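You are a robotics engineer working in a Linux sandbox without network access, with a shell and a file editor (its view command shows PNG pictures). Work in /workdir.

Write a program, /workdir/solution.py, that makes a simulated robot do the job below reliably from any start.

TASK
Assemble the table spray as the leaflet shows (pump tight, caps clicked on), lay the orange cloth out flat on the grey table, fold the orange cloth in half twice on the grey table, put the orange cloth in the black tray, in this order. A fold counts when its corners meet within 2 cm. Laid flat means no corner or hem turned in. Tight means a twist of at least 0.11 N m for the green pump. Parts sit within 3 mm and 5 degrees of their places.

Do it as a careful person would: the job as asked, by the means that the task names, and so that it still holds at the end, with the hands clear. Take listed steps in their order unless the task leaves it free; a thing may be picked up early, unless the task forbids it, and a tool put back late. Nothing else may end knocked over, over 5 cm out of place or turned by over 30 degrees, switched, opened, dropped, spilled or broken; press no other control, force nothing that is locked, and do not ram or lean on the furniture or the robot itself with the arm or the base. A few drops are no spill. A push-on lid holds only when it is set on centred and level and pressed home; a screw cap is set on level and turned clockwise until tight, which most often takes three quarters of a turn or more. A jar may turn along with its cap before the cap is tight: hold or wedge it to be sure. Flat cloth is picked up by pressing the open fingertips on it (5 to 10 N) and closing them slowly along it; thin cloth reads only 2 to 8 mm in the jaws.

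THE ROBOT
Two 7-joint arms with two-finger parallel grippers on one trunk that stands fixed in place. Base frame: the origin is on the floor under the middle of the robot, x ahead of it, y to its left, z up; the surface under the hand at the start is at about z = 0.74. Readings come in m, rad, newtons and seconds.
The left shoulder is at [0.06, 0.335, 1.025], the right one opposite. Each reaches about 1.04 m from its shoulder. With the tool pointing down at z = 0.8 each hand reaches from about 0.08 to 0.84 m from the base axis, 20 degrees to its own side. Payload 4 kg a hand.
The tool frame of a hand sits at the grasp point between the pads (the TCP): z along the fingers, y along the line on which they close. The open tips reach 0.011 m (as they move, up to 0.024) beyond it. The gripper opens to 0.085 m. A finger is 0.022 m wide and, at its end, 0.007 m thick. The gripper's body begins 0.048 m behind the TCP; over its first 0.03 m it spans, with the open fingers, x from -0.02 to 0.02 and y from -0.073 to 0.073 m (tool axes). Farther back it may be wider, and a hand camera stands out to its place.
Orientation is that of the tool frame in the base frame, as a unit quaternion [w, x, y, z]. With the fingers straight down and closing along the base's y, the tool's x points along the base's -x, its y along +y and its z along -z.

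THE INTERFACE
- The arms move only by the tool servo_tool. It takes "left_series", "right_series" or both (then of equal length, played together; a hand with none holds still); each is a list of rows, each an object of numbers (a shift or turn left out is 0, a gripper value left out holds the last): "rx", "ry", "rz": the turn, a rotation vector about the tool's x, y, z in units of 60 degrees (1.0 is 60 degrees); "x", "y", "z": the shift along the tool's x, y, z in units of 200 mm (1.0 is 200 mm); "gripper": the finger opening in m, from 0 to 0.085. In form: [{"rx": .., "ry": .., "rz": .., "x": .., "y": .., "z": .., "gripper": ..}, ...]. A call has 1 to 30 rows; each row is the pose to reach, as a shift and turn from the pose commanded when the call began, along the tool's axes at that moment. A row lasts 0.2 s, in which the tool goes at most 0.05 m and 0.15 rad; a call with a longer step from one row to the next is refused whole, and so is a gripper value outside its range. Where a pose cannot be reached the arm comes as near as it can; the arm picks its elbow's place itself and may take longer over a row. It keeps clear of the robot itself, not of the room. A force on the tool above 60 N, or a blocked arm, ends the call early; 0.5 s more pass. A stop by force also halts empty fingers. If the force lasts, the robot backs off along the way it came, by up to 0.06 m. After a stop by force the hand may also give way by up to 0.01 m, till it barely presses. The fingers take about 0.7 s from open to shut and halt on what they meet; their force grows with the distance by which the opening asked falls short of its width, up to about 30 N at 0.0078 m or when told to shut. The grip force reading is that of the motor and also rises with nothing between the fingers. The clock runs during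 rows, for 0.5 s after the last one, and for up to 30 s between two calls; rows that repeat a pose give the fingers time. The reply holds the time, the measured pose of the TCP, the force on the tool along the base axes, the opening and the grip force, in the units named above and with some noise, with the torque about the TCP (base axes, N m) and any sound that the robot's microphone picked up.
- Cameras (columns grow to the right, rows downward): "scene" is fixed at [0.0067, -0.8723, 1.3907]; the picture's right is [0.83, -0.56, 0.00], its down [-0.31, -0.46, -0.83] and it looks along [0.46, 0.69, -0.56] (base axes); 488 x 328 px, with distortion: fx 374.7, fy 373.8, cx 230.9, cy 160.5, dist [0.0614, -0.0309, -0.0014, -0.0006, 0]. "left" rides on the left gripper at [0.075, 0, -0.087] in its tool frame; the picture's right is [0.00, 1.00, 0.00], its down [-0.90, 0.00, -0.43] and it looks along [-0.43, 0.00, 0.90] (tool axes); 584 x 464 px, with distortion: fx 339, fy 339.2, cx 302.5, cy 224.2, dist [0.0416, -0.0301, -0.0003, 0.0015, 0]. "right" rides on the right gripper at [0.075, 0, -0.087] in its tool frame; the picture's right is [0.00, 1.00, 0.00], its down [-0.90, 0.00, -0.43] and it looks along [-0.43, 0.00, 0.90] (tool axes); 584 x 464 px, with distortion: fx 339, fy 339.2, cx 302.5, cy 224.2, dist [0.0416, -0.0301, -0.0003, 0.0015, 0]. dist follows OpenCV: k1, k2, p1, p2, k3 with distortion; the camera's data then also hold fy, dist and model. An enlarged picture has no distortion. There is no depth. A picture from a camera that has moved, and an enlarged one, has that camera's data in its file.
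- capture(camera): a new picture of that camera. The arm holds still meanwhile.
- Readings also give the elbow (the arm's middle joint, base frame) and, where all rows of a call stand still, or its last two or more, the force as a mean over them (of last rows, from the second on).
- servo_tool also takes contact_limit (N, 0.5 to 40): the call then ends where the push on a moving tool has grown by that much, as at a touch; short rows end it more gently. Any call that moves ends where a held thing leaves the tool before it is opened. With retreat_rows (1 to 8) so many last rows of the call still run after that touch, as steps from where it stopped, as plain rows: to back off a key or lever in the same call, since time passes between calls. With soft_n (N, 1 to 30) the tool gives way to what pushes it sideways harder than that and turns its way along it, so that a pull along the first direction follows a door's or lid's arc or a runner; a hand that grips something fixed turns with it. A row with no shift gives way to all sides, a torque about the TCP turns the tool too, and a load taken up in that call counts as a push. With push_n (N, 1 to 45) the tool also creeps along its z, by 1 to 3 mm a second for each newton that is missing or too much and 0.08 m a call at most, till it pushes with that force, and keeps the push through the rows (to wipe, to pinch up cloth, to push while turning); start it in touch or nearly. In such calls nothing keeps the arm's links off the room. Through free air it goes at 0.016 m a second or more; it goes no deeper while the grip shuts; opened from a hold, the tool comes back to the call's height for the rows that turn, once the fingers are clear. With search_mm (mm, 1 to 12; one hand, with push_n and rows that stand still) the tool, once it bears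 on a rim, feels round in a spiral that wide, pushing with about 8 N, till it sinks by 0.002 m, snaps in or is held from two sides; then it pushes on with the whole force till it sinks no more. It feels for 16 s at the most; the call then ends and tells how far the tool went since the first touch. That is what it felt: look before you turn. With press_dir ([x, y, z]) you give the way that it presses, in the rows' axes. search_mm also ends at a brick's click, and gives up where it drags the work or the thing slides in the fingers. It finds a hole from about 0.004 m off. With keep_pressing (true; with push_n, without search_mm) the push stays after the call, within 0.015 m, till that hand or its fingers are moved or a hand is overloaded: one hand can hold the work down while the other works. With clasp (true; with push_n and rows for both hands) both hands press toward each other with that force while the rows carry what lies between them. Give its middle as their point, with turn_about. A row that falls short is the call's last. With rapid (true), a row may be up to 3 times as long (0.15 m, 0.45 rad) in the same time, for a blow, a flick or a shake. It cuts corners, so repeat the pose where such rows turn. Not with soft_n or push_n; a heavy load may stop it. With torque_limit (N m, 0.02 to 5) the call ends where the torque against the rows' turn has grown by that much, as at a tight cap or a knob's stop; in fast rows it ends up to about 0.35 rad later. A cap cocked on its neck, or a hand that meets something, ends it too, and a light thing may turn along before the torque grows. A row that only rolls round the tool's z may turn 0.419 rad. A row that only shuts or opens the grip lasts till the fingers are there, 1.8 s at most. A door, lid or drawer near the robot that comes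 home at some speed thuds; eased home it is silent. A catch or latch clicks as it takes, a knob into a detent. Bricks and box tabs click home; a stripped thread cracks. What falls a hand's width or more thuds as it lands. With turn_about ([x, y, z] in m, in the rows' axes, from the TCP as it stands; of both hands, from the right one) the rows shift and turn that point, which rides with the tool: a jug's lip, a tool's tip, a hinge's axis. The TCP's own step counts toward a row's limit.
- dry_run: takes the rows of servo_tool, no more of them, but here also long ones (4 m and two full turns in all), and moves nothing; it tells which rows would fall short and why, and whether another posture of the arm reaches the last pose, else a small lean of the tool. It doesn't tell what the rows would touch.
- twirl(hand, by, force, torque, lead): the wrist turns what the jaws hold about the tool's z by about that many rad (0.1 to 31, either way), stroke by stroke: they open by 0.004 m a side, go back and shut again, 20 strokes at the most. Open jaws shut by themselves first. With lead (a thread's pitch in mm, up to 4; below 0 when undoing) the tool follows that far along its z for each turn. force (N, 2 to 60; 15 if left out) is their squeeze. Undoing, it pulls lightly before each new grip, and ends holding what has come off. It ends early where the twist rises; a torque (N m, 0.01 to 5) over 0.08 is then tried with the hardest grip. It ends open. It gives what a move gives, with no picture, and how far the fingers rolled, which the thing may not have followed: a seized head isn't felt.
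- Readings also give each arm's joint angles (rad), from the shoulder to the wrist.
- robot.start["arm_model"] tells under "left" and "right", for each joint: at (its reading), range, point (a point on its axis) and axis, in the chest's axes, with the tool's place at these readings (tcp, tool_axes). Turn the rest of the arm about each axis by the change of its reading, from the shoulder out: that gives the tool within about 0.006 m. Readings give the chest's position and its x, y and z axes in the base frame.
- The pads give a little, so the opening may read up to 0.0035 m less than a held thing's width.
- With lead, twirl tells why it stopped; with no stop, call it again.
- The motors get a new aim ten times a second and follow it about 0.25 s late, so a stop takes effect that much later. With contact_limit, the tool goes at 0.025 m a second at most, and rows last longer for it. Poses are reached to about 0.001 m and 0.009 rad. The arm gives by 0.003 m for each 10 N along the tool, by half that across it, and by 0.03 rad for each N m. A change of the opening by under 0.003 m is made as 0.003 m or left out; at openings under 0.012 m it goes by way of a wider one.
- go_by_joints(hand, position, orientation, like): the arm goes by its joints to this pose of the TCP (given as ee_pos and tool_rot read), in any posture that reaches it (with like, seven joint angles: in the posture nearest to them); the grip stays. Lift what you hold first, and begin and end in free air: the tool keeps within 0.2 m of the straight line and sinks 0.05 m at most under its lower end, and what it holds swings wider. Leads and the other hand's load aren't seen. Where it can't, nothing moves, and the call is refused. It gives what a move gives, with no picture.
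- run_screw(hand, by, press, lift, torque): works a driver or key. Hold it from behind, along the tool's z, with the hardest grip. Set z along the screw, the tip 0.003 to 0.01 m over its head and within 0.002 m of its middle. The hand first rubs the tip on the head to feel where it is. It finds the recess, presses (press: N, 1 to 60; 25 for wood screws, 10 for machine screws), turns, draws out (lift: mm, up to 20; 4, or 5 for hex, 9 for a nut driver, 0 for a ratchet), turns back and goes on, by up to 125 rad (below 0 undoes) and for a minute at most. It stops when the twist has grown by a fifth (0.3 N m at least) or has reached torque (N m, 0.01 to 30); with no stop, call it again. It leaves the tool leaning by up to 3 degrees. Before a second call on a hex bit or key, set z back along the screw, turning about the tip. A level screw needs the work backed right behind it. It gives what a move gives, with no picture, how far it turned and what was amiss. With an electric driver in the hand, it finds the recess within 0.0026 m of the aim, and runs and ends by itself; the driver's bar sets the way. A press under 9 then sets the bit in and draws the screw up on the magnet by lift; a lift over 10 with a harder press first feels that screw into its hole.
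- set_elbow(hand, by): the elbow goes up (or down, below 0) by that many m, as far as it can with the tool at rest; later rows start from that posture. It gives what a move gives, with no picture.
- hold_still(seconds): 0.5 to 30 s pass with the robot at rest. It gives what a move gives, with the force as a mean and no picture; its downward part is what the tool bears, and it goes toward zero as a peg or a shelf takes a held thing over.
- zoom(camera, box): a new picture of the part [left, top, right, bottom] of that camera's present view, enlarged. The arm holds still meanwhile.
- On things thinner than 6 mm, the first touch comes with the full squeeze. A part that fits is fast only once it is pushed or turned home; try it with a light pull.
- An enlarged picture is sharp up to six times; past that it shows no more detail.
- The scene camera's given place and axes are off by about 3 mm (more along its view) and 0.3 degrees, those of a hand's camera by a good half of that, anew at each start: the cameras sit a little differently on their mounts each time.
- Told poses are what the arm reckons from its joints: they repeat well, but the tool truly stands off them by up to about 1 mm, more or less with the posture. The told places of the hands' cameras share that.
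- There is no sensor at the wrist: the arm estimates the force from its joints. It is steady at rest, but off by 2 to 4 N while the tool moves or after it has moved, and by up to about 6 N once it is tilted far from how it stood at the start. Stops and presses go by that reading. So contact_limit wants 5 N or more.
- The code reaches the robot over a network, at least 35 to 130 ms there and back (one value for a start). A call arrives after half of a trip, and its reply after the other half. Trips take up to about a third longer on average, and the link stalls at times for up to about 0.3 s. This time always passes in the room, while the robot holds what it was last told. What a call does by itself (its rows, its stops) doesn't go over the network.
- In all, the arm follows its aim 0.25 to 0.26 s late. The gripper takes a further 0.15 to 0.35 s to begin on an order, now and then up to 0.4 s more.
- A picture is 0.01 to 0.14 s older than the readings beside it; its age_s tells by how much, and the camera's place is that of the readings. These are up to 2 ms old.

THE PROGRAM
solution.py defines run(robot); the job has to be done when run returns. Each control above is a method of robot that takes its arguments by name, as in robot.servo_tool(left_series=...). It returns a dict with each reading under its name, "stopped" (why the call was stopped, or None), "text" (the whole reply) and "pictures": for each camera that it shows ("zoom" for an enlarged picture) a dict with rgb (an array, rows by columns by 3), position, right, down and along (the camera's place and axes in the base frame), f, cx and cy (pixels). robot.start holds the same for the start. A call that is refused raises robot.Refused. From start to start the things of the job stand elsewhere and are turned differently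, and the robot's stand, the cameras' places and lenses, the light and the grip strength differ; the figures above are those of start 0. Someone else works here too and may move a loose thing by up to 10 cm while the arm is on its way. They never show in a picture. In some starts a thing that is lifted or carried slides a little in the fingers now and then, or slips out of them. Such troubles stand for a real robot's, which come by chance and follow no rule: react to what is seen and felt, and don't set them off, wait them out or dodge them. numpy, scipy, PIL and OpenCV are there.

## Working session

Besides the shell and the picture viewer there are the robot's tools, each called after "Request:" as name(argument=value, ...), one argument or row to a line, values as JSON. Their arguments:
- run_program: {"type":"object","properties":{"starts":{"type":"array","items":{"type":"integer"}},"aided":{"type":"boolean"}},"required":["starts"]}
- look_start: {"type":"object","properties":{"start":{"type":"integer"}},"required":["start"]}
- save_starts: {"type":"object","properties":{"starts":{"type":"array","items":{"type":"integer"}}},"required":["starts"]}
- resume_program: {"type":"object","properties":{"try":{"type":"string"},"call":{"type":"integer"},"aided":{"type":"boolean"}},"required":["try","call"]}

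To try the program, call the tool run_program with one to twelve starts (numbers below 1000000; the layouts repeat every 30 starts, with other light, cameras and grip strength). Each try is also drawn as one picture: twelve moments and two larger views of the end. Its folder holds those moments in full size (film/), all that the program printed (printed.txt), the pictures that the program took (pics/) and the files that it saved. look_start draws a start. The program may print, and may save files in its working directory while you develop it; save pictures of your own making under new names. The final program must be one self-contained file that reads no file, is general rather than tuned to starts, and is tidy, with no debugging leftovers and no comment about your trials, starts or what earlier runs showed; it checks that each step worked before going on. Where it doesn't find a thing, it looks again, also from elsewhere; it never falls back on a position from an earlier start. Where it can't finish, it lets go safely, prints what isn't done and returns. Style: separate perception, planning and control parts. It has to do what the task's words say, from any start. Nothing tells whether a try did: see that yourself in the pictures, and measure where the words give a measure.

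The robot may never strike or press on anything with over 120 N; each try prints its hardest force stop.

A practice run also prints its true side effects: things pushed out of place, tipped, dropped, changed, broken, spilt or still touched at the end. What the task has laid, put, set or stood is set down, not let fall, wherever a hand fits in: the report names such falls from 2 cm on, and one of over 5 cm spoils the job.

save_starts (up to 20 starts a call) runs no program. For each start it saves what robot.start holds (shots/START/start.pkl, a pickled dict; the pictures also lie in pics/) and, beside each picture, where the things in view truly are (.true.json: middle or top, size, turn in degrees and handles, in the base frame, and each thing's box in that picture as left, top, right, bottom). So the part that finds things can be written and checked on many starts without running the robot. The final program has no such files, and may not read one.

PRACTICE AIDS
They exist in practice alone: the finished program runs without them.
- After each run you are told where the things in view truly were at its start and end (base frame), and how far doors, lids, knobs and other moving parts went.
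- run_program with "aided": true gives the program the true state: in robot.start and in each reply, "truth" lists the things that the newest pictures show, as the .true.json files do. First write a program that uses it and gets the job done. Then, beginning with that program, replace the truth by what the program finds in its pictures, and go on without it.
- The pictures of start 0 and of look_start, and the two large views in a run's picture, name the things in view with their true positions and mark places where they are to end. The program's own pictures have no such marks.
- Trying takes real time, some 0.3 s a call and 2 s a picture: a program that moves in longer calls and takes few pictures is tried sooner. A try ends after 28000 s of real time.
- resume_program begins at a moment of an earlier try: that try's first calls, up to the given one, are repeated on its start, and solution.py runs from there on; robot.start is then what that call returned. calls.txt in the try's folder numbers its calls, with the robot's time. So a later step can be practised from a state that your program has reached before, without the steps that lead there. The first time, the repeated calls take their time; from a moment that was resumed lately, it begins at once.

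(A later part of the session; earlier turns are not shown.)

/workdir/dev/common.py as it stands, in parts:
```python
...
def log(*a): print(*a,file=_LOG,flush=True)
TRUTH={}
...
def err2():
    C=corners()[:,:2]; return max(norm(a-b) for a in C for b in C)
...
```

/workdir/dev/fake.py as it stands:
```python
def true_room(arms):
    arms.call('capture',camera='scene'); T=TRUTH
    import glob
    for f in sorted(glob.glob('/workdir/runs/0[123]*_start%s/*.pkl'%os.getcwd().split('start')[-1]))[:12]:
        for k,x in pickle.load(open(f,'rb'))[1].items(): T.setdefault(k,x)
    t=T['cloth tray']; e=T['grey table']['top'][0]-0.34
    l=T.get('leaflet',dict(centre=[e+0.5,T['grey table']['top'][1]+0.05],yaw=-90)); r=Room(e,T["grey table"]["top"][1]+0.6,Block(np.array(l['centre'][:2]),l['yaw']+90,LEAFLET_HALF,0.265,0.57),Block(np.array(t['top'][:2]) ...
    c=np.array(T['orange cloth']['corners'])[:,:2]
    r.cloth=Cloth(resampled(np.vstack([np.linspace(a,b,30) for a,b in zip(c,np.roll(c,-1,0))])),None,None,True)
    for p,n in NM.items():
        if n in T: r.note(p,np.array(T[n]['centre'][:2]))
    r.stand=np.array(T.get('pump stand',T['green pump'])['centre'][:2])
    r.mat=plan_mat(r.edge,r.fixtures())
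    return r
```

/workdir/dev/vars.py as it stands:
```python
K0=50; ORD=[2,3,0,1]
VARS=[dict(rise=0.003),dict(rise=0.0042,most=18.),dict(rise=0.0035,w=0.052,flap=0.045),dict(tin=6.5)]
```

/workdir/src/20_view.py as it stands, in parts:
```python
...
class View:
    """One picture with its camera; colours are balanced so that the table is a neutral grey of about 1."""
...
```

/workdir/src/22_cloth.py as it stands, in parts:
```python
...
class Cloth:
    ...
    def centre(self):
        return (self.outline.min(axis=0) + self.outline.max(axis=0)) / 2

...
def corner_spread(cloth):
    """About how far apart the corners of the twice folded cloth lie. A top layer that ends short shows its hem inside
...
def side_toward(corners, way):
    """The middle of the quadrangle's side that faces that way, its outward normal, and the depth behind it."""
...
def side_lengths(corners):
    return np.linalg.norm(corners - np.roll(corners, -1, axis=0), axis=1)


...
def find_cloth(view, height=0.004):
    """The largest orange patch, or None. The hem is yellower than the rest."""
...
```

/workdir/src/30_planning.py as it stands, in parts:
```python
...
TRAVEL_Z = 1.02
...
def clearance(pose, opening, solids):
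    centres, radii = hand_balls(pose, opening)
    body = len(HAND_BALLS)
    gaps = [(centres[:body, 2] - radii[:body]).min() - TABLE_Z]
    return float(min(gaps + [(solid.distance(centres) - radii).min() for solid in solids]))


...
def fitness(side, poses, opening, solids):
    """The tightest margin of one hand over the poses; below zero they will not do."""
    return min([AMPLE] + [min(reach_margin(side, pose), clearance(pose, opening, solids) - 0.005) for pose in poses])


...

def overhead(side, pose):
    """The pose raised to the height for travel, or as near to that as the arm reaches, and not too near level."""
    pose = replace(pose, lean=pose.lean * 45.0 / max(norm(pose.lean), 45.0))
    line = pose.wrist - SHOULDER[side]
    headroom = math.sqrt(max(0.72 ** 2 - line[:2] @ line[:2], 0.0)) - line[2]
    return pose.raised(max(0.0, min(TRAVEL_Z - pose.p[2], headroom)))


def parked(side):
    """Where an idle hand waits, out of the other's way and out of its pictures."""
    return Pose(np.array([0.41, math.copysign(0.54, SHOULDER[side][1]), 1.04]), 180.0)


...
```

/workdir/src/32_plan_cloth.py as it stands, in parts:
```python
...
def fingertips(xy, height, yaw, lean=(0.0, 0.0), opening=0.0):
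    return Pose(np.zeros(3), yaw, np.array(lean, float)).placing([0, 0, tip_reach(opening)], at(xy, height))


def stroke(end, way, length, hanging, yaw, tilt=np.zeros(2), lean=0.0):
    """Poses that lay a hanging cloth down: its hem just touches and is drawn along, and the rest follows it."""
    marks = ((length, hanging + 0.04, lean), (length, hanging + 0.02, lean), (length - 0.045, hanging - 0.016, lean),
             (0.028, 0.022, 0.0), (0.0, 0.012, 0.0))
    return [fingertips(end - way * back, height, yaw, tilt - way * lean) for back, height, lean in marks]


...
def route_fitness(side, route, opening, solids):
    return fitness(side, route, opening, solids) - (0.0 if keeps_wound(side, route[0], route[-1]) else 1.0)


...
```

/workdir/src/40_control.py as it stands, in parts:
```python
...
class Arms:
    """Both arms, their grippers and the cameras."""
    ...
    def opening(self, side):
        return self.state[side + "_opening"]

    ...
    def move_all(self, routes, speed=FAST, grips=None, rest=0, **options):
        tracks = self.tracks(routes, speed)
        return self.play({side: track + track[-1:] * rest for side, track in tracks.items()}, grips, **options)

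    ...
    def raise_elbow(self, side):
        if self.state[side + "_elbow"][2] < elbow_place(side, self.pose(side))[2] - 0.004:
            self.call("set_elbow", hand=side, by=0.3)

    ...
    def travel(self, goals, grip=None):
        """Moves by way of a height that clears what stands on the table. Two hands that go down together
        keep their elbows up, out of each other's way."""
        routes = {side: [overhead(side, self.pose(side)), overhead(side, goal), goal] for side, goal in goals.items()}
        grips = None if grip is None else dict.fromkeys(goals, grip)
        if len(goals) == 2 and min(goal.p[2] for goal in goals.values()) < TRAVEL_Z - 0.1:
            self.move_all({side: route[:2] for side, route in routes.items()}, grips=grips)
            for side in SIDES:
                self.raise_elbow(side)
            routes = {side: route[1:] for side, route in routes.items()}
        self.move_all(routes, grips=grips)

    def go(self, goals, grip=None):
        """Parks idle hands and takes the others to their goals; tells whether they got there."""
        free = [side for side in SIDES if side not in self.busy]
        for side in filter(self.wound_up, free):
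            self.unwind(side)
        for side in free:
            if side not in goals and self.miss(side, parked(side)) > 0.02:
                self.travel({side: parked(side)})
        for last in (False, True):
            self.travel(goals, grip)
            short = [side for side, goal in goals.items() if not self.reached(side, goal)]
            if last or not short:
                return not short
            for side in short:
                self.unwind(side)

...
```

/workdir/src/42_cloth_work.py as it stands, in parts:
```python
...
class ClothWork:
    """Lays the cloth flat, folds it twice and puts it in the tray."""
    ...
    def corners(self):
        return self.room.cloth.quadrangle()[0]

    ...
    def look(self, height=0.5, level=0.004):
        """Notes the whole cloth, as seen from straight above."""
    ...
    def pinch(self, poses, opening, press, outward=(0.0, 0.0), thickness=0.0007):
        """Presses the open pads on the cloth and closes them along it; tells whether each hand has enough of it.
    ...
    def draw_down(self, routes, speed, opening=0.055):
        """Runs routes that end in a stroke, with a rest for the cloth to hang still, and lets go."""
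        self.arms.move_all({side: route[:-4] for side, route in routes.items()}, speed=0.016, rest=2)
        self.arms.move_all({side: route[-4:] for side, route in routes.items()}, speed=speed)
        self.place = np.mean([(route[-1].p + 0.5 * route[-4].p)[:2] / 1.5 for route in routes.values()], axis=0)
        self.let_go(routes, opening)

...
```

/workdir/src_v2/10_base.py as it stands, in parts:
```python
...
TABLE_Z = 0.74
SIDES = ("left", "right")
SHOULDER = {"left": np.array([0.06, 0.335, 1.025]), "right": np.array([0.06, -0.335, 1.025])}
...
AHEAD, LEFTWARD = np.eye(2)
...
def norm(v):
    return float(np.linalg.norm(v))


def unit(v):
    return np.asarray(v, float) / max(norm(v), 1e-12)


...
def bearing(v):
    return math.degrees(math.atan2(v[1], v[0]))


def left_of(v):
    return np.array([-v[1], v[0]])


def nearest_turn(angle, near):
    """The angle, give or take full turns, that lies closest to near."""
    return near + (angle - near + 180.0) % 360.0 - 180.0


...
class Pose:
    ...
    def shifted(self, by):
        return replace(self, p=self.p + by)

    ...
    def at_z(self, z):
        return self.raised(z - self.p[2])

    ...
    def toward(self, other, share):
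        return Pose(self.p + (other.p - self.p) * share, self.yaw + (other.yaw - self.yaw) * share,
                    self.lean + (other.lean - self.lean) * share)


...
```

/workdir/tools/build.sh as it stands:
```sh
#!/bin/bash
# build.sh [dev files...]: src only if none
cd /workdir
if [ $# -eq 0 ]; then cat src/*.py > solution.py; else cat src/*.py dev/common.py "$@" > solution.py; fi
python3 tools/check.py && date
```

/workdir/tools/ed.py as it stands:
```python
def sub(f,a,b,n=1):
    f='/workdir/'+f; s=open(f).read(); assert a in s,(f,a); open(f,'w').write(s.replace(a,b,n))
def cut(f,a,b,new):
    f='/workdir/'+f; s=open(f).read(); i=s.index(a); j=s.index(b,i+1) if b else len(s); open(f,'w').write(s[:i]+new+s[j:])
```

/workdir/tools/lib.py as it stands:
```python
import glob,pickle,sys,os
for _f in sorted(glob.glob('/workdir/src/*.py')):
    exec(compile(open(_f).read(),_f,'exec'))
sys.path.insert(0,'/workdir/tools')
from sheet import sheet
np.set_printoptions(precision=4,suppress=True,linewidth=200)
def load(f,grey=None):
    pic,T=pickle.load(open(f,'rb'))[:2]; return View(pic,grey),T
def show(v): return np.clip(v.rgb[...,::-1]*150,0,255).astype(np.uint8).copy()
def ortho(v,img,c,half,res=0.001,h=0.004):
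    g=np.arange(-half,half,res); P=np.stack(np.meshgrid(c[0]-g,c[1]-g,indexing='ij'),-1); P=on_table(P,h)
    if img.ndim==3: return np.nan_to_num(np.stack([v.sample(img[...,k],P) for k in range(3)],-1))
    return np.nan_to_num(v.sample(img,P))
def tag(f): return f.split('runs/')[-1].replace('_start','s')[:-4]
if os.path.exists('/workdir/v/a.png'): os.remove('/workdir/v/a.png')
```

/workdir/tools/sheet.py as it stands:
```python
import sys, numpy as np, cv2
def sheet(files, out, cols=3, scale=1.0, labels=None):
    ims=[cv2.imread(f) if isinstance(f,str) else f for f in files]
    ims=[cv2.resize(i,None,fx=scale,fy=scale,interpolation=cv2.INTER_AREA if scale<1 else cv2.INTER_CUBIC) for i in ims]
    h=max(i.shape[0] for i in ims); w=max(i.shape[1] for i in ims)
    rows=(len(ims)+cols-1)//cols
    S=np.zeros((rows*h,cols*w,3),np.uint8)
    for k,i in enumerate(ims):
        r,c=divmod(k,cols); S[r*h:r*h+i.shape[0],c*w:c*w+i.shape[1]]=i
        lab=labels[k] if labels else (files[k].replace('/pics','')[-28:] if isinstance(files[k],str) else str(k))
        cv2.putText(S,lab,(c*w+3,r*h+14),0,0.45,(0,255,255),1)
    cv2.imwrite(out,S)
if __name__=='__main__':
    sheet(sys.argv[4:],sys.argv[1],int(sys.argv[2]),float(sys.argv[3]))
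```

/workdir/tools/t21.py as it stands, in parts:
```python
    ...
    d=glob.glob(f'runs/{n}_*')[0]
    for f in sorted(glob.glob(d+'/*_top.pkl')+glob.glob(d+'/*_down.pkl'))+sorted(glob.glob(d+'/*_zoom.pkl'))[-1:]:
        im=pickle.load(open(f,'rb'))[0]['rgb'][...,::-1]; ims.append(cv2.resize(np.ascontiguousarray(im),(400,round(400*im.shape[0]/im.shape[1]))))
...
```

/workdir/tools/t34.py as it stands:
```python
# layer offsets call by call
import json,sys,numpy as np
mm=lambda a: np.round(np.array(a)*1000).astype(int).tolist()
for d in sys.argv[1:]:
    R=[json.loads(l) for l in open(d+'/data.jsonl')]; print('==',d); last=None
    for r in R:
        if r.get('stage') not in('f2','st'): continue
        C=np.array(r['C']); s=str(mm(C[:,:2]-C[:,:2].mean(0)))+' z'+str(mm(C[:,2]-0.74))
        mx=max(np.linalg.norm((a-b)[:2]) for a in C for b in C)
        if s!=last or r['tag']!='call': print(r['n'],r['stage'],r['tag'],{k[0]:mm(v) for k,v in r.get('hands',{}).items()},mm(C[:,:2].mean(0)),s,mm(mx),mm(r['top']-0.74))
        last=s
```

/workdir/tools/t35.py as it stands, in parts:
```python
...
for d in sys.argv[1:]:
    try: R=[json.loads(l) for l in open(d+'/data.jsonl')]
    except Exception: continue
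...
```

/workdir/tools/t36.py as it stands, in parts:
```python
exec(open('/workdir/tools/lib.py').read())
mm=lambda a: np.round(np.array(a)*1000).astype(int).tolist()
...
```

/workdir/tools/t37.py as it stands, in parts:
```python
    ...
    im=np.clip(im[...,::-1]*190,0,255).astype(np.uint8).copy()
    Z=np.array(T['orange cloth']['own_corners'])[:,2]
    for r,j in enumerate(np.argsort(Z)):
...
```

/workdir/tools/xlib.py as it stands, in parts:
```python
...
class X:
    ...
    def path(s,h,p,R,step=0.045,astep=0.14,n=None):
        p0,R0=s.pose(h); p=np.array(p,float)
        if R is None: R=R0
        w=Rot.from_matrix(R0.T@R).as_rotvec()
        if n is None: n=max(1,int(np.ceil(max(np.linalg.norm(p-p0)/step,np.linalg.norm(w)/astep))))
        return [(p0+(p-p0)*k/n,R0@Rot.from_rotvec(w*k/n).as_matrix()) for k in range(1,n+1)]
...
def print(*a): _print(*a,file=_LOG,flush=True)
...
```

```bash
cd /workdir && python3 - <<'E'
import glob,re,numpy as np
seen=[]
for f in sorted(glob.glob('runs/0[1-5]*/log.txt')):
    S=open(f).read()
    if 'HOOK' not in S and '054' not in f: continue
    ok=S.count('HOOK gap blue')>0 or 'blue cover' in S
    m=re.findall(r"servo \{'contact_limit': 12\} R \[([-\d.]+), ([-\d.]+), ([\d.]+)\] y(-?\d+) l\[ *([-\d.]+) +([-\d.]+) *\] J(\[[^]]*\])",S)
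    if not m: continue
    x,y,z,yaw,a,b=map(float,m[0][:6]); az=np.degrees(np.arctan2(b,a)); w=np.array([x,y])-0.3*np.array([np.cos(np.radians(az)),np.sin(np.radians(az))])
    seen.append((round(az),f"{f[5:8]}s{int(f.split('start')[1][:-8])%30} az{az:.0f} b({x:.2f},{y:.2f}) w({w[0]:.2f},{w[1]:.2f}) {m[0][6].replace(' ','')} {'' if ok else 'FAIL'} m{S.count('meet the other')} u{S.count('UNWOUND right')}"))
for a,s in sorted(seen): print(s)
E
```

```text
054s15 az-0 b(0.58,0.24) w(0.28,0.24) [1.3,1.3,0.3,1.1,1.5,1.0,-2.4]  m0 u0
054s18 az-0 b(0.34,0.05) w(0.04,0.05) [1.1,1.4,-0.8,2.0,1.8,2.0,-3.1]  m24 u0
054s10 az8 b(0.30,0.21) w(-0.00,0.17) [1.6,1.2,-0.1,1.6,1.5,1.4,-2.8]  m0 u0
054s1 az16 b(0.48,0.31) w(0.19,0.23) [1.2,1.3,-0.3,1.3,2.0,1.2,-2.5]  m0 u0
054s7 az16 b(0.44,0.27) w(0.15,0.19) [1.4,1.2,0.0,1.5,1.8,1.1,-2.7]  m0 u0
054s8 az16 b(0.54,0.05) w(0.25,-0.03) [0.7,1.2,-0.4,2.1,2.5,1.6,-2.9]  m2 u2
054s13 az40 b(0.42,0.25) w(0.18,0.06) [1.0,1.2,-0.3,1.9,2.6,1.4,-2.9]  m0 u3
054s0 az96 b(0.61,0.15) w(0.64,-0.15) [-0.2,1.8,-1.5,1.1,0.4,0.7,1.5]  m1 u1
054s14 az104 b(0.56,0.23) w(0.63,-0.06) [0.1,1.6,-1.1,1.0,-0.3,0.8,1.9]  m0 u0
054s2 az112 b(0.55,0.13) w(0.67,-0.15) [-0.1,1.6,-1.1,1.0,-0.2,1.0,1.9]  m0 u0
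054s16 az144 b(0.35,0.27) w(0.59,0.10) [0.4,1.7,-1.3,0.7,0.1,1.4,1.8]  m0 u0
```

```bash
cd /workdir && cat > tools/t39.py <<'E'
exec(open('/workdir/tools/lib.py').read())
import json
mm=lambda a: np.round(np.array(a)*1000).astype(int).tolist()
rows=[]
for d in sys.argv[1:]:
    R=[json.loads(l) for l in open(d+'/data.jsonl')]
    for i,r in enumerate(R):
        if r['tag']!='seenf2': continue
        j=i-1
        while not R[j]['tag'].startswith('seen'): j-=1
        b=R[j]; jaws=[x for x in R[j:i] if x['tag']=='pinched']
        if not jaws or not jaws[-1]['ok']: print('nopinch',d); continue
        C0=np.array(b['C']); C=np.array(r['C']); out=np.array(r['spine']); Q=np.array(b['quad'])
        op=left_of(out)*np.sign(left_of(out)@(C0[:,:2].mean(0)-Q.mean(0)))
        e=np.argsort(C0[:,:2]@out)
        # strip: which corners are of the upper layer
        k=j-1
        while not R[k]['tag'].startswith('seen'): k-=1
        F=np.array(R[k]['C']); calls=[x for x in R[k:j] if x['tag']=='call']
        fo=F[:,:2]@op; low=set(np.argsort(fo)[2:].tolist())   # tentative
        z=C0[:,2]; A=[a for a in e[:2] if a in low]+[a for a in e[:2] if a not in low]; B=[a for a in e[2:] if a in low]+[a for a in e[2:] if a not in low]
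        if z[A[0]]+z[B[0]]>z[A[1]]+z[B[1]]: A=A[::-1]; B=B[::-1]
        o=[A[0],A[1],B[1],B[0]]
        dd=C[o,:2]-C[o[:2],:2].mean(0)
        st=[x for x in R[i+1:i+60] if x['tag'].startswith('seen')][:1]
        s=''
        if st and st[0]['tag']=='seenst':
            S=np.array(st[0]['C']); w=np.array(st[0]['spine']); op2=left_of(w)*np.sign(left_of(out)@op); d2=S[o,:2]-S[o[:2],:2].mean(0)
            s=f"| st jaws {mm([x for x in R[i:i+60] if x['tag']=='pinched'][0]['jaws'])} lag {mm(d2@w)} side {mm(d2@op2)} max {mm(max(norm(a-b) for a in S[:,:2] for b in S[:,:2]))}"
        v=r.get('variant',{}); hand=list([x for x in R[j:i] if x['tag']=='call'][-1]['hands'])
        rows.append((v.get('opening',0),f"{d[-3:]}/{r['n']} w{v.get('opening')} op{op[0]:+.0f} j{mm(jaws[-1]['jaws'])} pre lag {mm((C0[A[1],:2]-C0[A[0],:2])@out)},{mm((C0[B[1],:2]-C0[B[0],:2])@out)} side {mm((C0[A[1],:2]-C0[A[0],:2])@op)},{mm((C0[B[1],:2]-C0[B[0],:2])@op)} > lag {mm(dd@out)} side {mm(dd@op)} z {mm(C[o,2]-TABLE_Z)} max {mm(max(norm(a-b) for a in C[:,:2] for b in C[:,:2]))} {s}".replace(', ',',')))
for _,s in sorted(rows): print(s)
E
python3 tools/t39.py runs/054_*
```

```text
121/361 w0.044 op-1 j[5] pre lag -1,-3 side 5,14 > lag [0,0,-8,1] side [-2,2,6,-8] z [1,5,7,15] max 16 | st jaws [6] lag [0,0,-2,7] side [-2,2,4,-3] max 11
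127/216 w0.044 op-1 j[8] pre lag 5,3 side -10,-7 > lag [-1,1,-15,4] side [5,-5,-2,9] z [4,8,17,16] max 22 
130/203 w0.044 op-1 j[6] pre lag 0,-2 side 7,13 > lag [0,0,-5,8] side [-3,3,4,-5] z [1,1,10,13] max 17 | st jaws [8] lag [-4,4,7,20] side [-3,3,10,1] max 24
130/364 w0.044 op-1 j[6] pre lag 1,-2 side 2,2 > lag [0,0,-7,2] side [-1,1,-4,-5] z [1,3,13,16] max 9 | st jaws [6] lag [-1,1,2,12] side [-1,1,-2,-2] max 13
134/516 w0.044 op-1 j[7] pre lag 4,0 side 3,2 > lag [0,0,-19,-14] side [-4,4,2,1] z [2,8,14,14] max 21 | st jaws [8] lag [1,-1,-16,-5] side [-3,3,-1,1] max 17
120/485 w0.052 op-1 j[6] pre lag 3,2 side 4,2 > lag [-2,2,-13,-5] side [-2,2,-4,-8] z [2,1,12,15] max 16 | st jaws [10] lag [-1,1,-4,5] side [-2,2,-6,-10] max 13
121/192 w0.052 op-1 j[6] pre lag 5,1 side 8,9 > lag [-2,2,-1,18] side [-4,4,4,1] z [2,11,16,17] max 21 | st jaws [8] lag [-6,6,11,32] side [-4,4,5,3] max 39
128/479 w0.052 op-1 j[6] pre lag 9,5 side 5,-11 > lag [-5,5,-12,11] side [-3,3,-6,8] z [8,10,11,16] max 26 
133/236 w0.052 op-1 j[6] pre lag 1,4 side -8,-13 > lag [0,0,3,-8] side [4,-4,0,8] z [1,1,12,17] max 14 | st jaws [6] lag [1,-1,11,-3] side [5,-5,8,9] max 18
133/483 w0.052 op-1 j[7] pre lag 3,1 side -8,-12 > lag [-1,1,12,-3] side [4,-4,-7,5] z [1,2,15,21] max 19 
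134/412 w0.052 op-1 j[6] pre lag 0,-4 side 7,7 > lag [0,0,-3,14] side [-3,3,0,-10] z [1,2,6,15] max 19 
135/281 w0.052 op-1 j[6] pre lag 5,6 side 3,-2 > lag [-2,2,0,20] side [-2,2,-5,3] z [1,3,11,11] max 23 | st jaws [7] lag [-8,8,5,25] side [-1,1,-4,1] max 33
120/292 w0.056 op-1 j[6] pre lag 0,-2 side 4,4 > lag [1,-1,-14,-9] side [-2,2,-1,-5] z [1,3,3,12] max 15 | st jaws [6] lag [-4,4,-9,2] side [-1,1,-2,-4] max 13
121/468 w0.056 op-1 j[5] pre lag 0,1 side 8,5 > lag [1,-1,-12,3] side [-3,3,5,-2] z [1,1,7,15] max 16 | st jaws [8] lag [-3,3,-2,11] side [-4,4,6,1] max 14
122/303 w0.056 op-1 j[5] pre lag 3,3 side 2,-3 > lag [-2,2,-17,1] side [-1,1,-8,-9] z [1,2,13,14] max 21 
122/426 w0.056 op-1 j[6] pre lag -1,-4 side -5,2 > lag [0,0,61,73] side [3,-3,4,2] z [1,3,31,14] max 74 
122/496 w0.056 op-1 j[6] pre lag -5,-6 side 1,5 > lag [3,-3,51,61] side [0,0,6,1] z [1,3,24,12] max 64 
127/551 w0.056 op-1 j[6] pre lag 1,-1 side 2,-9 > lag [-1,1,-14,4] side [-1,1,-10,3] z [1,3,9,14] max 21 
128/319 w0.056 op-1 j[8] pre lag -4,-6 side -4,1 > lag [2,-2,-11,-7] side [1,-1,-5,-4] z [2,8,11,16] max 15 | st jaws [9] lag [0,0,-6,8] side [1,-1,-2,4] max 15
133/360 w0.056 op-1 j[7] pre lag -3,-4 side 7,5 > lag [1,-1,55,68] side [-3,3,3,-7] z [2,5,22,18] max 70 
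134/240 w0.056 op-1 j[6] pre lag -3,-2 side 2,1 > lag [2,-2,54,72] side [0,0,1,-4] z [1,4,36,31] max 73 
135/387 w0.056 op-1 j[6] pre lag 1,-2 side 0,3 > lag [0,0,-8,3] side [0,0,-1,-12] z [1,6,6,12] max 15 | st jaws [5] lag [-1,1,-5,6] side [-1,1,-4,-7] max 11
135/596 w0.056 op-1 j[7] pre lag -5,-5 side -1,14 > lag [3,-3,59,82] side [0,0,7,-13] z [1,5,22,12] max 86 
136/375 w0.056 op-1 j[5] pre lag 9,2 side -7,-3 > lag [-1,1,-17,-6] side [-1,1,-7,-3] z [2,10,11,16] max 19 | st jaws [6] lag [-1,1,-16,-5] side [-1,1,-6,-1] max 19
```

```bash
cd /workdir && cat > tools/t40.py <<'E'
exec(open('/workdir/tools/lib.py').read())
import json
mm=lambda a: np.round(np.array(a)*1000).astype(int).tolist()
for d in sys.argv[1:]:
    R=[json.loads(l) for l in open(d+'/data.jsonl')]
    for i,r in enumerate(R):
        if r['tag']!='seenst': continue
        j=i-1
        while not R[j]['tag'].startswith('seen'): j-=1
        C0=np.array(R[j]['C']); o=np.argsort(C0[:,2]); w0,w1=np.array(R[j]['spine']),np.array(r['spine'])
        s=f"{d[-3:]}/{r['n']} "; last=None; k=0
        for x in R[j:i]:
            if x['tag']=='pinched': s+=' PINCHED'
            if x['tag']!='call' or 'right' not in x['hands']: continue
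            C=np.array(x['C'])[o]; h=x['hands']['right']
            w=w0 if norm(C.mean(0)-C0.mean(0))<0.04 else w1
            cur=mm((C[1:,:2]-C[0,:2])@w)
            if cur!=last: s+=f" (z{h[2]*1000-740:.0f} o{h[3]*1000:.0f}){cur}".replace(', ',',')
            last=cur
        print(s)
E
python3 tools/t40.py runs/054_*; cat dev/st2.py | cut -c1-220
```

```text
120/309  (z337 o85)[-1,-15,-10] (z30 o6)[0,-14,-8] PINCHED (z92 o6)[1,-14,-6] (z38 o6)[7,-5,5]
120/502  (z337 o85)[-3,-14,-6] PINCHED (z93 o5)[-3,-13,-4] (z37 o5)[-3,-6,3] (z35 o40)[-3,-6,4]
121/210  (z337 o85)[5,2,21] (z29 o8)[5,3,21] PINCHED (z91 o6)[5,8,27] (z38 o6)[12,18,39] (z37 o6)[13,18,39] (z32 o41)[12,18,38] (z125 o40)[12,17,38]
121/379  (z336 o85)[0,-8,1] (z25 o41)[0,-8,0] (z29 o6)[0,-8,1] PINCHED (z90 o6)[-1,-9,-1] (z37 o6)[0,-1,6] (z35 o6)[0,-1,7] (z33 o40)[0,-1,8] (z33 o40)[1,-1,8] (z126 o40)[1,-1,7]
121/486  (z336 o85)[1,-11,3] PINCHED (z91 o6)[-1,-10,2] (z38 o7)[-5,-4,8] (z38 o7)[-6,-5,7] (z32 o40)[-6,-5,8]
128/336  (z338 o85)[-5,-14,-10] (z32 o40)[-5,-14,-11] (z30 o9)[-5,-14,-10] PINCHED (z91 o7)[-6,-14,-2] (z38 o7)[0,-5,9] (z33 o40)[0,-6,8] (z33 o40)[0,-6,9] (z127 o40)[0,-6,8]
130/221  (z337 o85)[1,-5,9] (z25 o41)[1,-5,10] (z29 o8)[1,-4,10] PINCHED (z93 o8)[1,-3,11] (z38 o8)[-7,3,16] (z37 o8)[-8,3,16] (z35 o40)[-7,3,16] (z129 o40)[-8,3,15]
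130/382  (z336 o85)[0,-7,2] (z32 o6)[0,-6,4] PINCHED (z91 o6)[0,-3,6] (z38 o6)[2,4,13] (z38 o6)[1,4,12] (z34 o40)[1,3,12]
133/254  (z338 o85)[0,3,-8] (z29 o6)[0,3,-7] PINCHED (z90 o6)[1,4,-8] (z37 o5)[-2,9,-3] (z35 o5)[-3,9,-3] (z33 o40)[-2,11,-3]
134/535  (z336 o85)[-1,-15,-20] (z25 o40)[-1,-15,-21] (z29 o8)[-2,-15,-21] PINCHED (z90 o5)[-3,-14,-21] (z95 o5)[-2,-14,-21] (z38 o5)[-2,-7,-17] (z38 o5)[-2,-6,-17] (z33 o40)[-2,-7,-18] (z127 o40)[-2,-6,-17]
135/299  (z336 o85)[5,23,2] PINCHED (z38 o5)[16,34,14] (z38 o5)[15,34,13] (z32 o40)[16,34,14] (z127 o40)[16,33,13]
135/405  (z335 o85)[0,-8,3] (z29 o5)[1,-7,3] PINCHED (z92 o5)[1,-8,1] (z38 o5)[2,-3,7] (z33 o40)[2,-4,7] (z33 o40)[2,-3,7] (z127 o40)[2,-4,7]
136/393  (z338 o85)[2,-16,-5] PINCHED (z90 o6)[2,-17,-6] (z37 o6)[2,-15,-4] (z32 o40)[2,-15,-3] (z127 o40)[2,-15,-4]
def run(robot):
    arms=Arms(robot); room=true_room(arms); W=ClothWork(arms,room)
    try:
        CTX.update(stage='st'); W.place=room.tray.xy; W.spine=heading(-102)
        for k in range(2):
            W.look(0.32,0.012); Q=W.corners; F=Q[np.argmin(np.linalg.norm(Q-corners()[:,:2].mean(0),axis=1))]
            u=side_toward(Q,-W.spine)[1]; v=left_of(u)*np.sign(left_of(u)@(F-Q.mean(0)))
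            p=fingertips(F-u*0.05-v*0.03,0.004,bearing(u)+90)
            arms.go({'right':p.raised(0.06)},0.0); arms.move('right',p.raised(0.012),speed=0.012)
            arms.stand(['right'],[0.0]*6,push_n=4.0)
            arms.move('right',arms.pose('right').shifted(np.r_[u*0.008,0]),speed=0.002,push_n=4.0)
            arms.move('right',arms.pose('right').raised(0.06),speed=0.012)
        W.look(0.32,0.012)
    except Exception: log('FAILED',traceback.format_exc())
```

```bash
cd /workdir && cat > /tmp/e.py <<'E'
exec(open('/workdir/tools/ed.py').read())
cut('src/30_planning.py','def overhead(side, pose):','def parked','''def overhead(side, pose, share=1.0):
    """The pose on the way up to the height for travel, where the hand is not too near level; drawn in as far as the
    arm's length demands."""
    top = replace(pose.at_z(max(pose.p[2], TRAVEL_Z)), lean=pose.lean * 45.0 / max(norm(pose.lean), 45.0))
    pose = pose.toward(top, share)
    line = pose.wrist - SHOULDER[side]
    beyond = norm(line[:2]) - math.sqrt(max(0.72 ** 2 - line[2] ** 2, 0.0))
    return pose.shifted(-unit(line * [1, 1, 0]) * max(beyond, 0.0))


''')
cut('src/40_control.py','        routes = {side: [overhead(side, self.pose(side))','    def go(self','''        routes = {side: [overhead(side, self.pose(side), 0.5), overhead(side, self.pose(side)),
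                         overhead(side, goal), overhead(side, goal, 0.5), goal] for side, goal in goals.items()}
        grips = None if grip is None else dict.fromkeys(goals, grip)
        if len(goals) == 2 and min(goal.p[2] for goal in goals.values()) < TRAVEL_Z - 0.1:
            self.move_all({side: route[:3] for side, route in routes.items()}, grips=grips)
            for side in SIDES:
                self.raise_elbow(side)
            routes = {side: route[2:] for side, route in routes.items()}
        self.move_all(routes, grips=grips)

''')
sub('src/32_plan_cloth.py','''    return fitness(side, route, opening, solids) - (0.0''','''    ways_up = [overhead(side, pose, 0.5) for pose in (route[0], route[-1])]
    margin = min([fitness(side, route, opening, solids)] + [clearance(pose, opening, solids) for pose in ways_up])
    return margin - (0.0''')
E
python3 /tmp/e.py
cat > dev/f3.py <<'E'
BASE=dict(w=0.055,press=10.,aside=0.0,bias=0.0025,hang=0.125,stroke=0.184,speed=0.011,rel=0.03,way=1,two=0)
exec(open('/workdir/dev/vars.py').read())
def run(robot):
    arms=Arms(robot); room=true_room(arms); W=ClothWork(arms,room)
    k=(int(os.path.basename(os.getcwd())[:3])-K0)%len(VARS); v=dict(BASE,**VARS[k])
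    try:
        CTX.update(stage='f1'); W.look(0.44,0.005); Q=W.corners; C0=corners(); CTX.update(stage='f2')
        (e1,outward,_),(e2,onward,_)=side_toward(Q,-LEFTWARD),side_toward(Q,LEFTWARD)
        way=unit(e1-e2)*v['way']; op=left_of(way)*np.sign(left_of(way)@(C0[:,:2].mean(0)-Q.mean(0)))
        mid=(e1+e2)/2+op*v['aside']; first=mid-way*v['bias']; yaw=nearest_turn(bearing(left_of(way)),180); yaw=yaw if abs(yaw-180)<90 else yaw-180*np.sign(yaw-180)
        route=[fingertips(first,0.0,yaw,opening=v['w']),fingertips(first,0.03,yaw),fingertips(first,v['hang']+0.04,yaw),*stroke(mid+way*0.055,way,v['stroke'],v['hang'],yaw)]
        if W.pinch({'right':route[0]},v['w'],v['press']):
            jaws=arms.opening('right')
            W.draw_down({'right':route[1:]},v['speed'],v['rel']); W.place=mid; c=W.look(0.32,0.01)
            C=corners(); o=np.argsort(C[:,2]); d=C[o,:2]-C[o[0],:2]
            log('RESULT',VARS[k],'jaws',mm(jaws),'max',mm(err2()),'est',mm(min(.099,corner_spread(c))),'order',o,'lag',mm(d@way),'side',mm(d@op),'z',mm(C[o,2]-TABLE_Z),'top',mm(TRUTH['orange cloth']['top_z']-TABLE_Z))
    except Exception: log('FAILED',traceback.format_exc())
E
echo "K0=55
VARS=[dict()]" > dev/vars.py; tools/build.sh dev/fake.py dev/f3.py
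```

```text
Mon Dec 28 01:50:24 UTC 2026
```

Request:
resume_program(
  try="023_start60",
  call=75,
  aided=true,
)

```text
start 60: the program ran to its end; ended at 241 s after 17 calls; force stops 0; side effects: none; picture: runs/055_start60/film.png
truly, at the start (base frame, m): white mister bottle middle [0.606, 0.162, 0.803], turned 129.0 degrees; yellow neck ring middle [0.31, 0.251, 0.744], turned -175.0 degrees; green pump middle [0.382, 0.122, 0.809], turned -86.0 degrees; spray button middle [0.574, 0.002, 0.748], turned -99.0 degrees; blue cover middle [0.37, 0.218, 0.756], turned -163.0 degrees; orange cloth middle [0.363, -0.079, 0.756], its own corners [[0.446, -0.025, 0.745], [0.416, -0.119, 0.743], [0.431, -0.186, 0.744], [0.214, -0.052, 0.76]], 33% lying open; grey table top [0.53, -0.11, 0.74], turned -90.0 degrees; cloth tray top [0.375, -0.45, 0.744], turned -102.0 degrees; pump stand middle [0.382, 0.122, 0.786], turned -86.0 degrees; black tray middle [0.375, -0.45, 0.755], turned -102.0 degrees; leaflet middle [0.764, -0.021, 0.873], turned -92.0 degrees
truly, at the end (base frame, m): white mister bottle middle [0.606, 0.162, 0.803], turned 129.0 degrees; yellow neck ring middle [0.31, 0.251, 0.744], turned -175.0 degrees; green pump middle [0.382, 0.122, 0.809], turned -86.0 degrees; spray button middle [0.578, 0.01, 0.748], turned -117.0 degrees; blue cover middle [0.37, 0.218, 0.756], turned -163.0 degrees; orange cloth middle [0.397, -0.125, 0.747], its own corners [[0.32, -0.068, 0.744], [0.329, -0.056, 0.745], [0.332, -0.05, 0.746], [0.328, -0.048, 0.749]], 26% lying open; grey table top [0.53, -0.11, 0.74], turned -90.0 degrees; cloth tray top [0.375, -0.45, 0.744], turned -102.0 degrees; pump stand middle [0.382, 0.122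, 0.786], turned -86.0 degrees; black tray middle [0.375, -0.45, 0.755], turned -102.0 degrees; leaflet middle [0.764, -0.021, 0.873], turned -92.0 degrees
```

```bash
cd /workdir; grep -E "^(RESULT|PINCH|FAILED|SEEN)" runs/055*/log.txt; ls runs/055*/film
```

```text
SEEN f1 t 210.2 sides [147, 297, 147, 301] gaps [0, 1, 3, 1] area 0.0439 hem 0.67 0 True | true 0.51 err1 7 err2 299 tray [27, 330]
PINCH True [6]
SEEN f2 t 240.7 sides [153, 152, 150, 153] gaps [0, 5, 0, 1] area 0.0228 hem 0.52 0 True | true 0.26 err1 15 err2 22 tray [23, 325]
RESULT {} jaws 6 max 22 est 16 order [0 1 2 3] lag [0, -12, -18, -20] side [0, -9, -12, -8] z [4, 5, 6, 9] top 26
00_195s.png
01_195s.png
02_199s.png
03_199s.png
04_210s.png
05_210s.png
06_225s.png
07_225s.png
08_238s.png
09_238s.png
10_241s.png
11_241s.png
```

```bash
cd /workdir && cat > tools/t41.py <<'E'
exec(open('/workdir/tools/lib.py').read())
ims=[]
for d in sys.argv[1:]:
    f=sorted(glob.glob(d+'/*_zoom.pkl'))[-1]; pic,T,grey=pickle.load(open(f,'rb')); v=View(pic,grey); c=find_cloth(v,0.01)
    im=np.clip(ortho(v,v.rgb,c.centre,0.1,0.0006,0.01)[...,::-1]*170,0,255).astype(np.uint8).copy()
    C=np.array(T['orange cloth']['own_corners'])
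    for j in range(4): cv2.circle(im,(int((c.centre[1]+0.1-C[j,1])/0.0006),int((c.centre[0]+0.1-C[j,0])/0.0006)),2,[(255,0,0),(255,255,0),(0,255,0),(255,255,255)][j],-1)
    cv2.putText(im,d[5:8],(5,15),0,0.5,(255,255,255),1); ims.append(im[:333,:333])
while len(ims)%4 and len(ims)>4: ims.append(ims[0]*0)
cv2.imwrite('/workdir/v/a.png',np.vstack([np.hstack(ims[i:i+4]) for i in range(0,len(ims),4)]))
E
python3 tools/t41.py runs/055*; python3 tools/t34.py runs/055* | cut -c1-200
```

```text
== runs/055_start60
7 f2 call {'r': [403, -117, 811, 55]} [331, -118] [[-4, -149], [1, -150], [5, 148], [-2, 150]] z[1, 1, 1, 2] 299 16
9 f2 call {'r': [404, -117, 763, 56]} [331, -118] [[-4, -148], [1, -149], [5, 149], [-2, 149]] z[1, 1, 1, 2] 298 16
10 f2 call {'r': [405, -116, 767, 6]} [334, -116] [[-5, -124], [0, -126], [5, 124], [-1, 126]] z[1, 1, 1, 2] 251 35
10 f2 pinched {} [334, -116] [[-5, -124], [0, -126], [5, 124], [-1, 126]] z[1, 1, 1, 2] 251 35
11 f2 call {'r': [404, 8, 923, 6]} [332, 18] [[-4, -2], [3, -1], [4, 1], [-3, 3]] z[40, 34, 33, 36] 8 184
12 f2 call {'r': [402, -174, 777, 6]} [328, -55] [[-8, -13], [2, -1], [5, 5], [2, 10]] z[4, 5, 6, 10] 25 39
14 f2 call {'r': [402, -174, 872, 30]} [327, -55] [[-7, -13], [2, -1], [5, 5], [1, 7]] z[4, 5, 6, 9] 22 26
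17 f2 seenf2 {} [327, -55] [[-7, -13], [2, -1], [5, 5], [1, 7]] z[4, 5, 6, 9] 22 26
```

View /workdir/v/a.png

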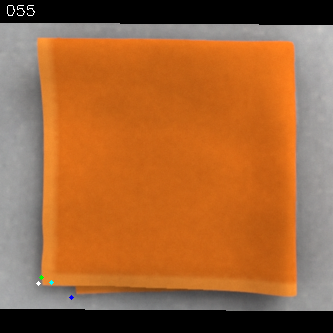

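```bash
cd /workdir && cat > tools/t42.py <<'E'
exec(open('/workdir/tools/lib.py').read())
import json
mm=lambda a: np.round(np.array(a)*1000).astype(int).tolist()
A=[]
for d in sys.argv[1:]:
    R=[json.loads(l) for l in open(d+'/data.jsonl')]
    for i,r in enumerate(R):
        if r['tag']!='seenf1': continue
        j=i-1
        while not R[j]['tag'].startswith('seen'): j-=1
        calls=[x for x in R[j:i] if x['tag']=='call' and len(x['hands'])==2]; p=[x for x in R[j:i] if x['tag']=='pinched']
        if not p or not p[-1]['ok']: print(d,'nopinch'); continue
        hz=[x['hands']['left'][2] if x['hands']['left'][3]<0.01 else 0 for x in calls]; h=int(np.argmax(hz))
        way=unit(np.array(calls[h+1]['hands']['left'][:2])-calls[h]['hands']['left'][:2])
        C0=np.array(R[j]['C']); C=np.array(r['C']); H=np.array(calls[h]['C']); P=np.array(p[-1]['C'])
        o=np.argsort(-C0[:,:2]@way); low=sorted(o[:2],key=lambda i:C0[i,1]); up=sorted(o[2:],key=lambda i:C0[i,1])
        D=(C[up]-C[low])[:,:2]; q=np.array(r['quad']); hm=np.mean([v[:2] for v in calls[h-1]['hands'].values()],axis=0)
        pull=[(C0[low,:2]-P[low,:2])@way,(P[up,:2]-C0[up,:2])@way]
        print(d[-3:],r['n'],f"w{way[0]:+.0f} jaws",mm(p[-1]['jaws']),'pull',mm(pull),'hang dz',mm(H[up,2]-H[low,2]),'lag',mm(D@way),'y',mm(D[:,1]),'sides',mm(side_lengths(q)),'seams',r['seams'])
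        A.append([*(D@way),*D[:,1],*(H[up,2]-H[low,2])])
A=np.array(A)*1000; print(np.median(A,0),A[np.abs(A).max(1)<25].std(0))
E
python3 tools/t42.py runs/054_* | sed 's/, /,/g'; for d in runs/054_*; do grep -E "^(SEEN lay|STAGE (lay|undo|f1)|PINCH False)" $d/log.txt | awk '/^SEEN/{for(i=1;i<=NF;i++) if($i=="true") printf "%d ", $(i+1)*100} /STAGE undo/{printf "U "} /STAGE f1/{printf "| "} /PINCH/{printf "x "}'; echo; done
```

```text
120 281 w+1 jaws [6,7] pull [[23,27],[24,27]] hang dz [0,-1] lag [-4,-4] y [2,0] sides [142,297,143,297] seams 0
120 474 w+1 jaws [3,6] pull [[24,24],[27,27]] hang dz [0,1] lag [-2,-4] y [-2,-3] sides [147,299,147,298] seams 0
121 179 w+1 jaws [6,6] pull [[26,22],[26,27]] hang dz [-2,0] lag [-9,-8] y [-1,-5] sides [147,295,149,293] seams 0
121 348 w+1 jaws [6,6] pull [[20,24],[27,21]] hang dz [-1,-4] lag [-14,-5] y [3,1] sides [143,295,144,300] seams 0
121 455 w+1 jaws [3,3] pull [[27,25],[28,28]] hang dz [-1,-4] lag [-5,-8] y [-1,0] sides [148,298,147,297] seams 0
122 291 w+1 jaws [3,6] pull [[25,24],[25,25]] hang dz [4,-3] lag [3,-2] y [-3,-3] sides [147,301,136,301] seams 0
122 414 w+1 jaws [7,3] pull [[23,21],[29,27]] hang dz [-4,3] lag [-2,5] y [4,1] sides [147,300,149,297] seams 0
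122 484 w+1 jaws [5,6] pull [[20,27],[26,26]] hang dz [-5,-2] lag [-5,-1] y [6,5] sides [148,304,147,297] seams 0
127 202 w+1 jaws [8,9] pull [[20,15],[24,24]] hang dz [13,11] lag [7,10] y [-3,-5] sides [148,299,145,294] seams 48
127 365 w+1 jaws [8,7] pull [[21,22],[26,25]] hang dz [4,10] lag [7,10] y [3,0] sides [147,299,146,295] seams 158
127 538 w+1 jaws [7,5] pull [[24,24],[27,25]] hang dz [11,0] lag [9,-2] y [1,-1] sides [138,296,147,297] seams 133
128 308 w+1 jaws [7,6] pull [[22,24],[26,27]] hang dz [1,41] lag [-1,4] y [6,4] sides [148,303,148,299] seams 0
128 393 w+1 jaws [8,8] pull [[21,21],[23,23]] hang dz [1,13] lag [7,13] y [6,3] sides [151,304,148,297] seams 271
128 468 w+1 jaws [3,8] pull [[20,29],[24,26]] hang dz [12,1] lag [11,-5] y [-5,-9] sides [148,305,149,300] seams 60
130 190 w+1 jaws [6,6] pull [[23,25],[27,27]] hang dz [0,-3] lag [-13,-7] y [2,0] sides [143,299,147,301] seams 0
130 351 w+1 jaws [3,6] pull [[23,25],[27,28]] hang dz [-2,-2] lag [-2,-2] y [2,-1] sides [147,298,141,299] seams 0
130 548 w+1 jaws [6,3] pull [[26,24],[29,29]] hang dz [4,-25] lag [-45,-27] y [-26,-17] sides [162,294,142,296] seams 51
133 223 w+1 jaws [6,7] pull [[17,21],[27,26]] hang dz [0,0] lag [-13,-8] y [4,1] sides [145,296,146,300] seams 0
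133 347 w+1 jaws [4,7] pull [[15,22],[25,26]] hang dz [-1,-2] lag [-5,-7] y [4,3] sides [145,296,142,299] seams 0
133 470 w+1 jaws [4,6] pull [[20,25],[27,28]] hang dz [0,-1] lag [-12,-8] y [1,3] sides [143,299,145,301] seams 0
134 229 w+1 jaws [3,3] pull [[25,27],[27,28]] hang dz [-3,-7] lag [-1,-2] y [2,3] sides [149,299,147,294] seams 0
134 401 w+1 jaws [3,6] pull [[21,25],[25,28]] hang dz [1,0] lag [-7,-7] y [4,0] sides [146,297,144,298] seams 0
134 505 w+1 jaws [3,3] pull [[25,22],[28,27]] hang dz [-4,3] lag [-2,-3] y [0,-4] sides [148,298,147,298] seams 0
135 268 w+1 jaws [4,8] pull [[22,21],[25,25]] hang dz [4,1] lag [2,-3] y [-6,-5] sides [148,299,147,293] seams 0
135 375 w+1 jaws [6,4] pull [[25,23],[25,26]] hang dz [2,-4] lag [-3,0] y [2,-1] sides [137,297,140,298] seams 0
135 584 w+1 jaws [6,6] pull [[28,24],[24,26]] hang dz [-4,2] lag [-14,1] y [5,5] sides [142,301,147,295] seams 0
136 248 w+1 jaws [8,8] pull [[22,22],[25,24]] hang dz [5,14] lag [5,12] y [4,2] sides [150,301,148,302] seams 208
136 362 w+1 jaws [8,8] pull [[22,19],[25,25]] hang dz [11,14] lag [3,7] y [-2,-9] sides [147,302,147,297] seams 0
136 553 w+1 jaws [7,8] pull [[16,22],[25,26]] hang dz [10,25] lag [7,21] y [1,2] sides [148,303,148,298] seams 408
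[-2.0054 -2.0212  2.      0.      0.      0.    ] [7.2895 6.4407 3.2023 3.6853 5.0473 5.7994]
33 77 44 83 98 | U 35 28 32 x 32 U 23 81 91 97 98 100 | 
33 62 99 | U 26 35 36 26 48 73 99 | U 20 32 99 100 | 
32 30 43 51 39 51 100 | U 26 34 60 91 97 100 | U 27 61 98 | 
38 59 98 | U 27 32 35 33 73 61 79 100 | U 33 41 45 34 35 U 34 34 50 99 99 | 
37 83 36 41 x 41 U 42 57 64 99 | U 26 82 100 | U 33 51 97 99 | 
27 60 99 | U 16 26 28 68 83 93 100 | U 15 25 x 25 31 37 64 81 92 100 | 
39 96 100 | U 35 41 70 100 100 | U 32 37 85 92 100 100 | 
24 84 100 | U 20 28 33 39 69 76 91 98 100 | U 34 35 92 82 98 | 
43 x 45 x 47 93 100 | U 28 52 91 100 | U 27 44 53 56 45 42 U 38 34 76 100 | 
36 64 69 71 99 | U 31 36 x 37 x 37 53 91 100 | U 27 38 x 38 37 33 U 45 76 77 99 | 
```

```bash
cd /workdir && python3 tools/t33.py runs/0[12]* 2>&1 | sed 's/, /,/g; s/_start/s/; s/gaps.*//' | cut -c1-120 | sort -k4,7 | head -70; git -C /workdir log 2>/dev/null | head -3; grep -n "way \* 0.0025\|lead\|taut\|drag" src_v2/32_plan_cloth.py src_old/*plan*cloth* 2>/dev/null | head
```

```text
024s62 224 w+1 o0.04 t0.0 d0.055 l0.005 lag [6,-6] y [-10,-12] z [8,2] sides [148,307,148,295] 
024s66 346 w+1 o0.04 t0.002 d0.055 l0.005 lag [-4,-9] y [-6,-6] z [7,1] sides [147,305,150,295] 
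024s68 314 w+1 o0.04 t0.002 d0.055 l0.005 lag [6,-6] y [-1,-1] z [4,9] sides [143,301,148,301] 
024s71 279 w+1 o0.04 t0.002 d0.055 l0.005 lag [-259,-291] y [-11,-17] z [9,17] sides [292,299,258,300] 
024s72 190 w+1 o0.04 t0.002 d0.055 l0.005 lag [5,-3] y [-4,-7] z [11,14] sides [147,300,146,295] 
023s60 77 w+1 o0.04 t0.002 d0.08 l0.003 lag [-5,-7] y [1,1] z [1,2] sides [148,298,148,301] 
024s61 180 w+1 o0.055 t0.0 d0.055 l0.005 lag [8,10] y [-6,-6] z [2,10] sides [142,302,145,300] 
024s66 221 w+1 o0.055 t0.0 d0.055 l0.005 lag [-1,-3] y [4,-3] z [5,12] sides [149,297,149,300] 
024s68 209 w+1 o0.055 t0.0 d0.055 l0.005 lag [-1,-2] y [-2,-2] z [7,4] sides [150,300,149,297] 
024s69 269 w+1 o0.055 t0.0 d0.055 l0.005 lag [-5,-3] y [3,4] z [1,5] sides [149,302,147,297] 
024s62 504 w+1 o0.055 t0.0 d0.08 l0.005 lag [-3,-1] y [7,2] z [3,7] sides [134,297,140,298] 
024s67 317 w-1 o0.055 t0.0 d0.08 l0.005 lag [-1,-11] y [-1,-5] z [3,21] sides [140,292,137,297] 
024s65 226 w+1 o0.055 t0.002 d0.08 l0.005 lag [-9,-6] y [-3,-1] z [11,1] sides [147,300,149,298] 
024s67 220 w+1 o0.055 t0.002 d0.08 l0.005 lag [-1,-3] y [3,0] z [13,6] sides [148,298,149,297] 
024s70 240 w+1 o0.055 t0.002 d0.08 l0.005 lag [5,-3] y [-3,-6] z [6,3] sides [144,298,145,297] 
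024s70 334 w+1 o0.055 t0.002 d0.08 l0.005 lag [-4,-8] y [-3,-3] z [7,1] sides [149,299,146,289] 
src_old/32_plan_cloth.py:40:def stroke(end, way, hanging, drag, yaw, tilt=np.zeros(2), leans=(0.0, 0.0), low=0.012):
src_old/32_plan_cloth.py:42:    start = end - way * (hanging + drag)
src_old/32_plan_cloth.py:44:             (start + way * 0.045, hanging - 0.016, leans[0]), (end - way * drag * 0.55, low + 0.01, leans[1]),
src_old/32_plan_cloth.py:201:    drag: float = 0.055
src_old/32_plan_cloth.py:204:    lead: float = 0.0                             # by which the half that ends underneath is taken longer
src_old/32_plan_cloth.py:207:    taut: float = 0.0
src_old/32_plan_cloth.py:215:    start, top = end - way * (knack.hanging + knack.drag), knack.hanging + 0.04
src_old/32_plan_cloth.py:220:        return fingertips(xy + aside * (abs(offset) + knack.taut * (height > 0)), height,
src_old/32_plan_cloth.py:226:            *stroke(last.p[:2] + last.axes[:2, 2] * tip_reach(0.0), way, knack.hanging, knack.drag, last.yaw, last.lean,
src_old/32_plan_cloth.py:234:        choices = {side: [crease_route(middle - front * knack.lead / 2, front, spot + way * 0.055, way,
```

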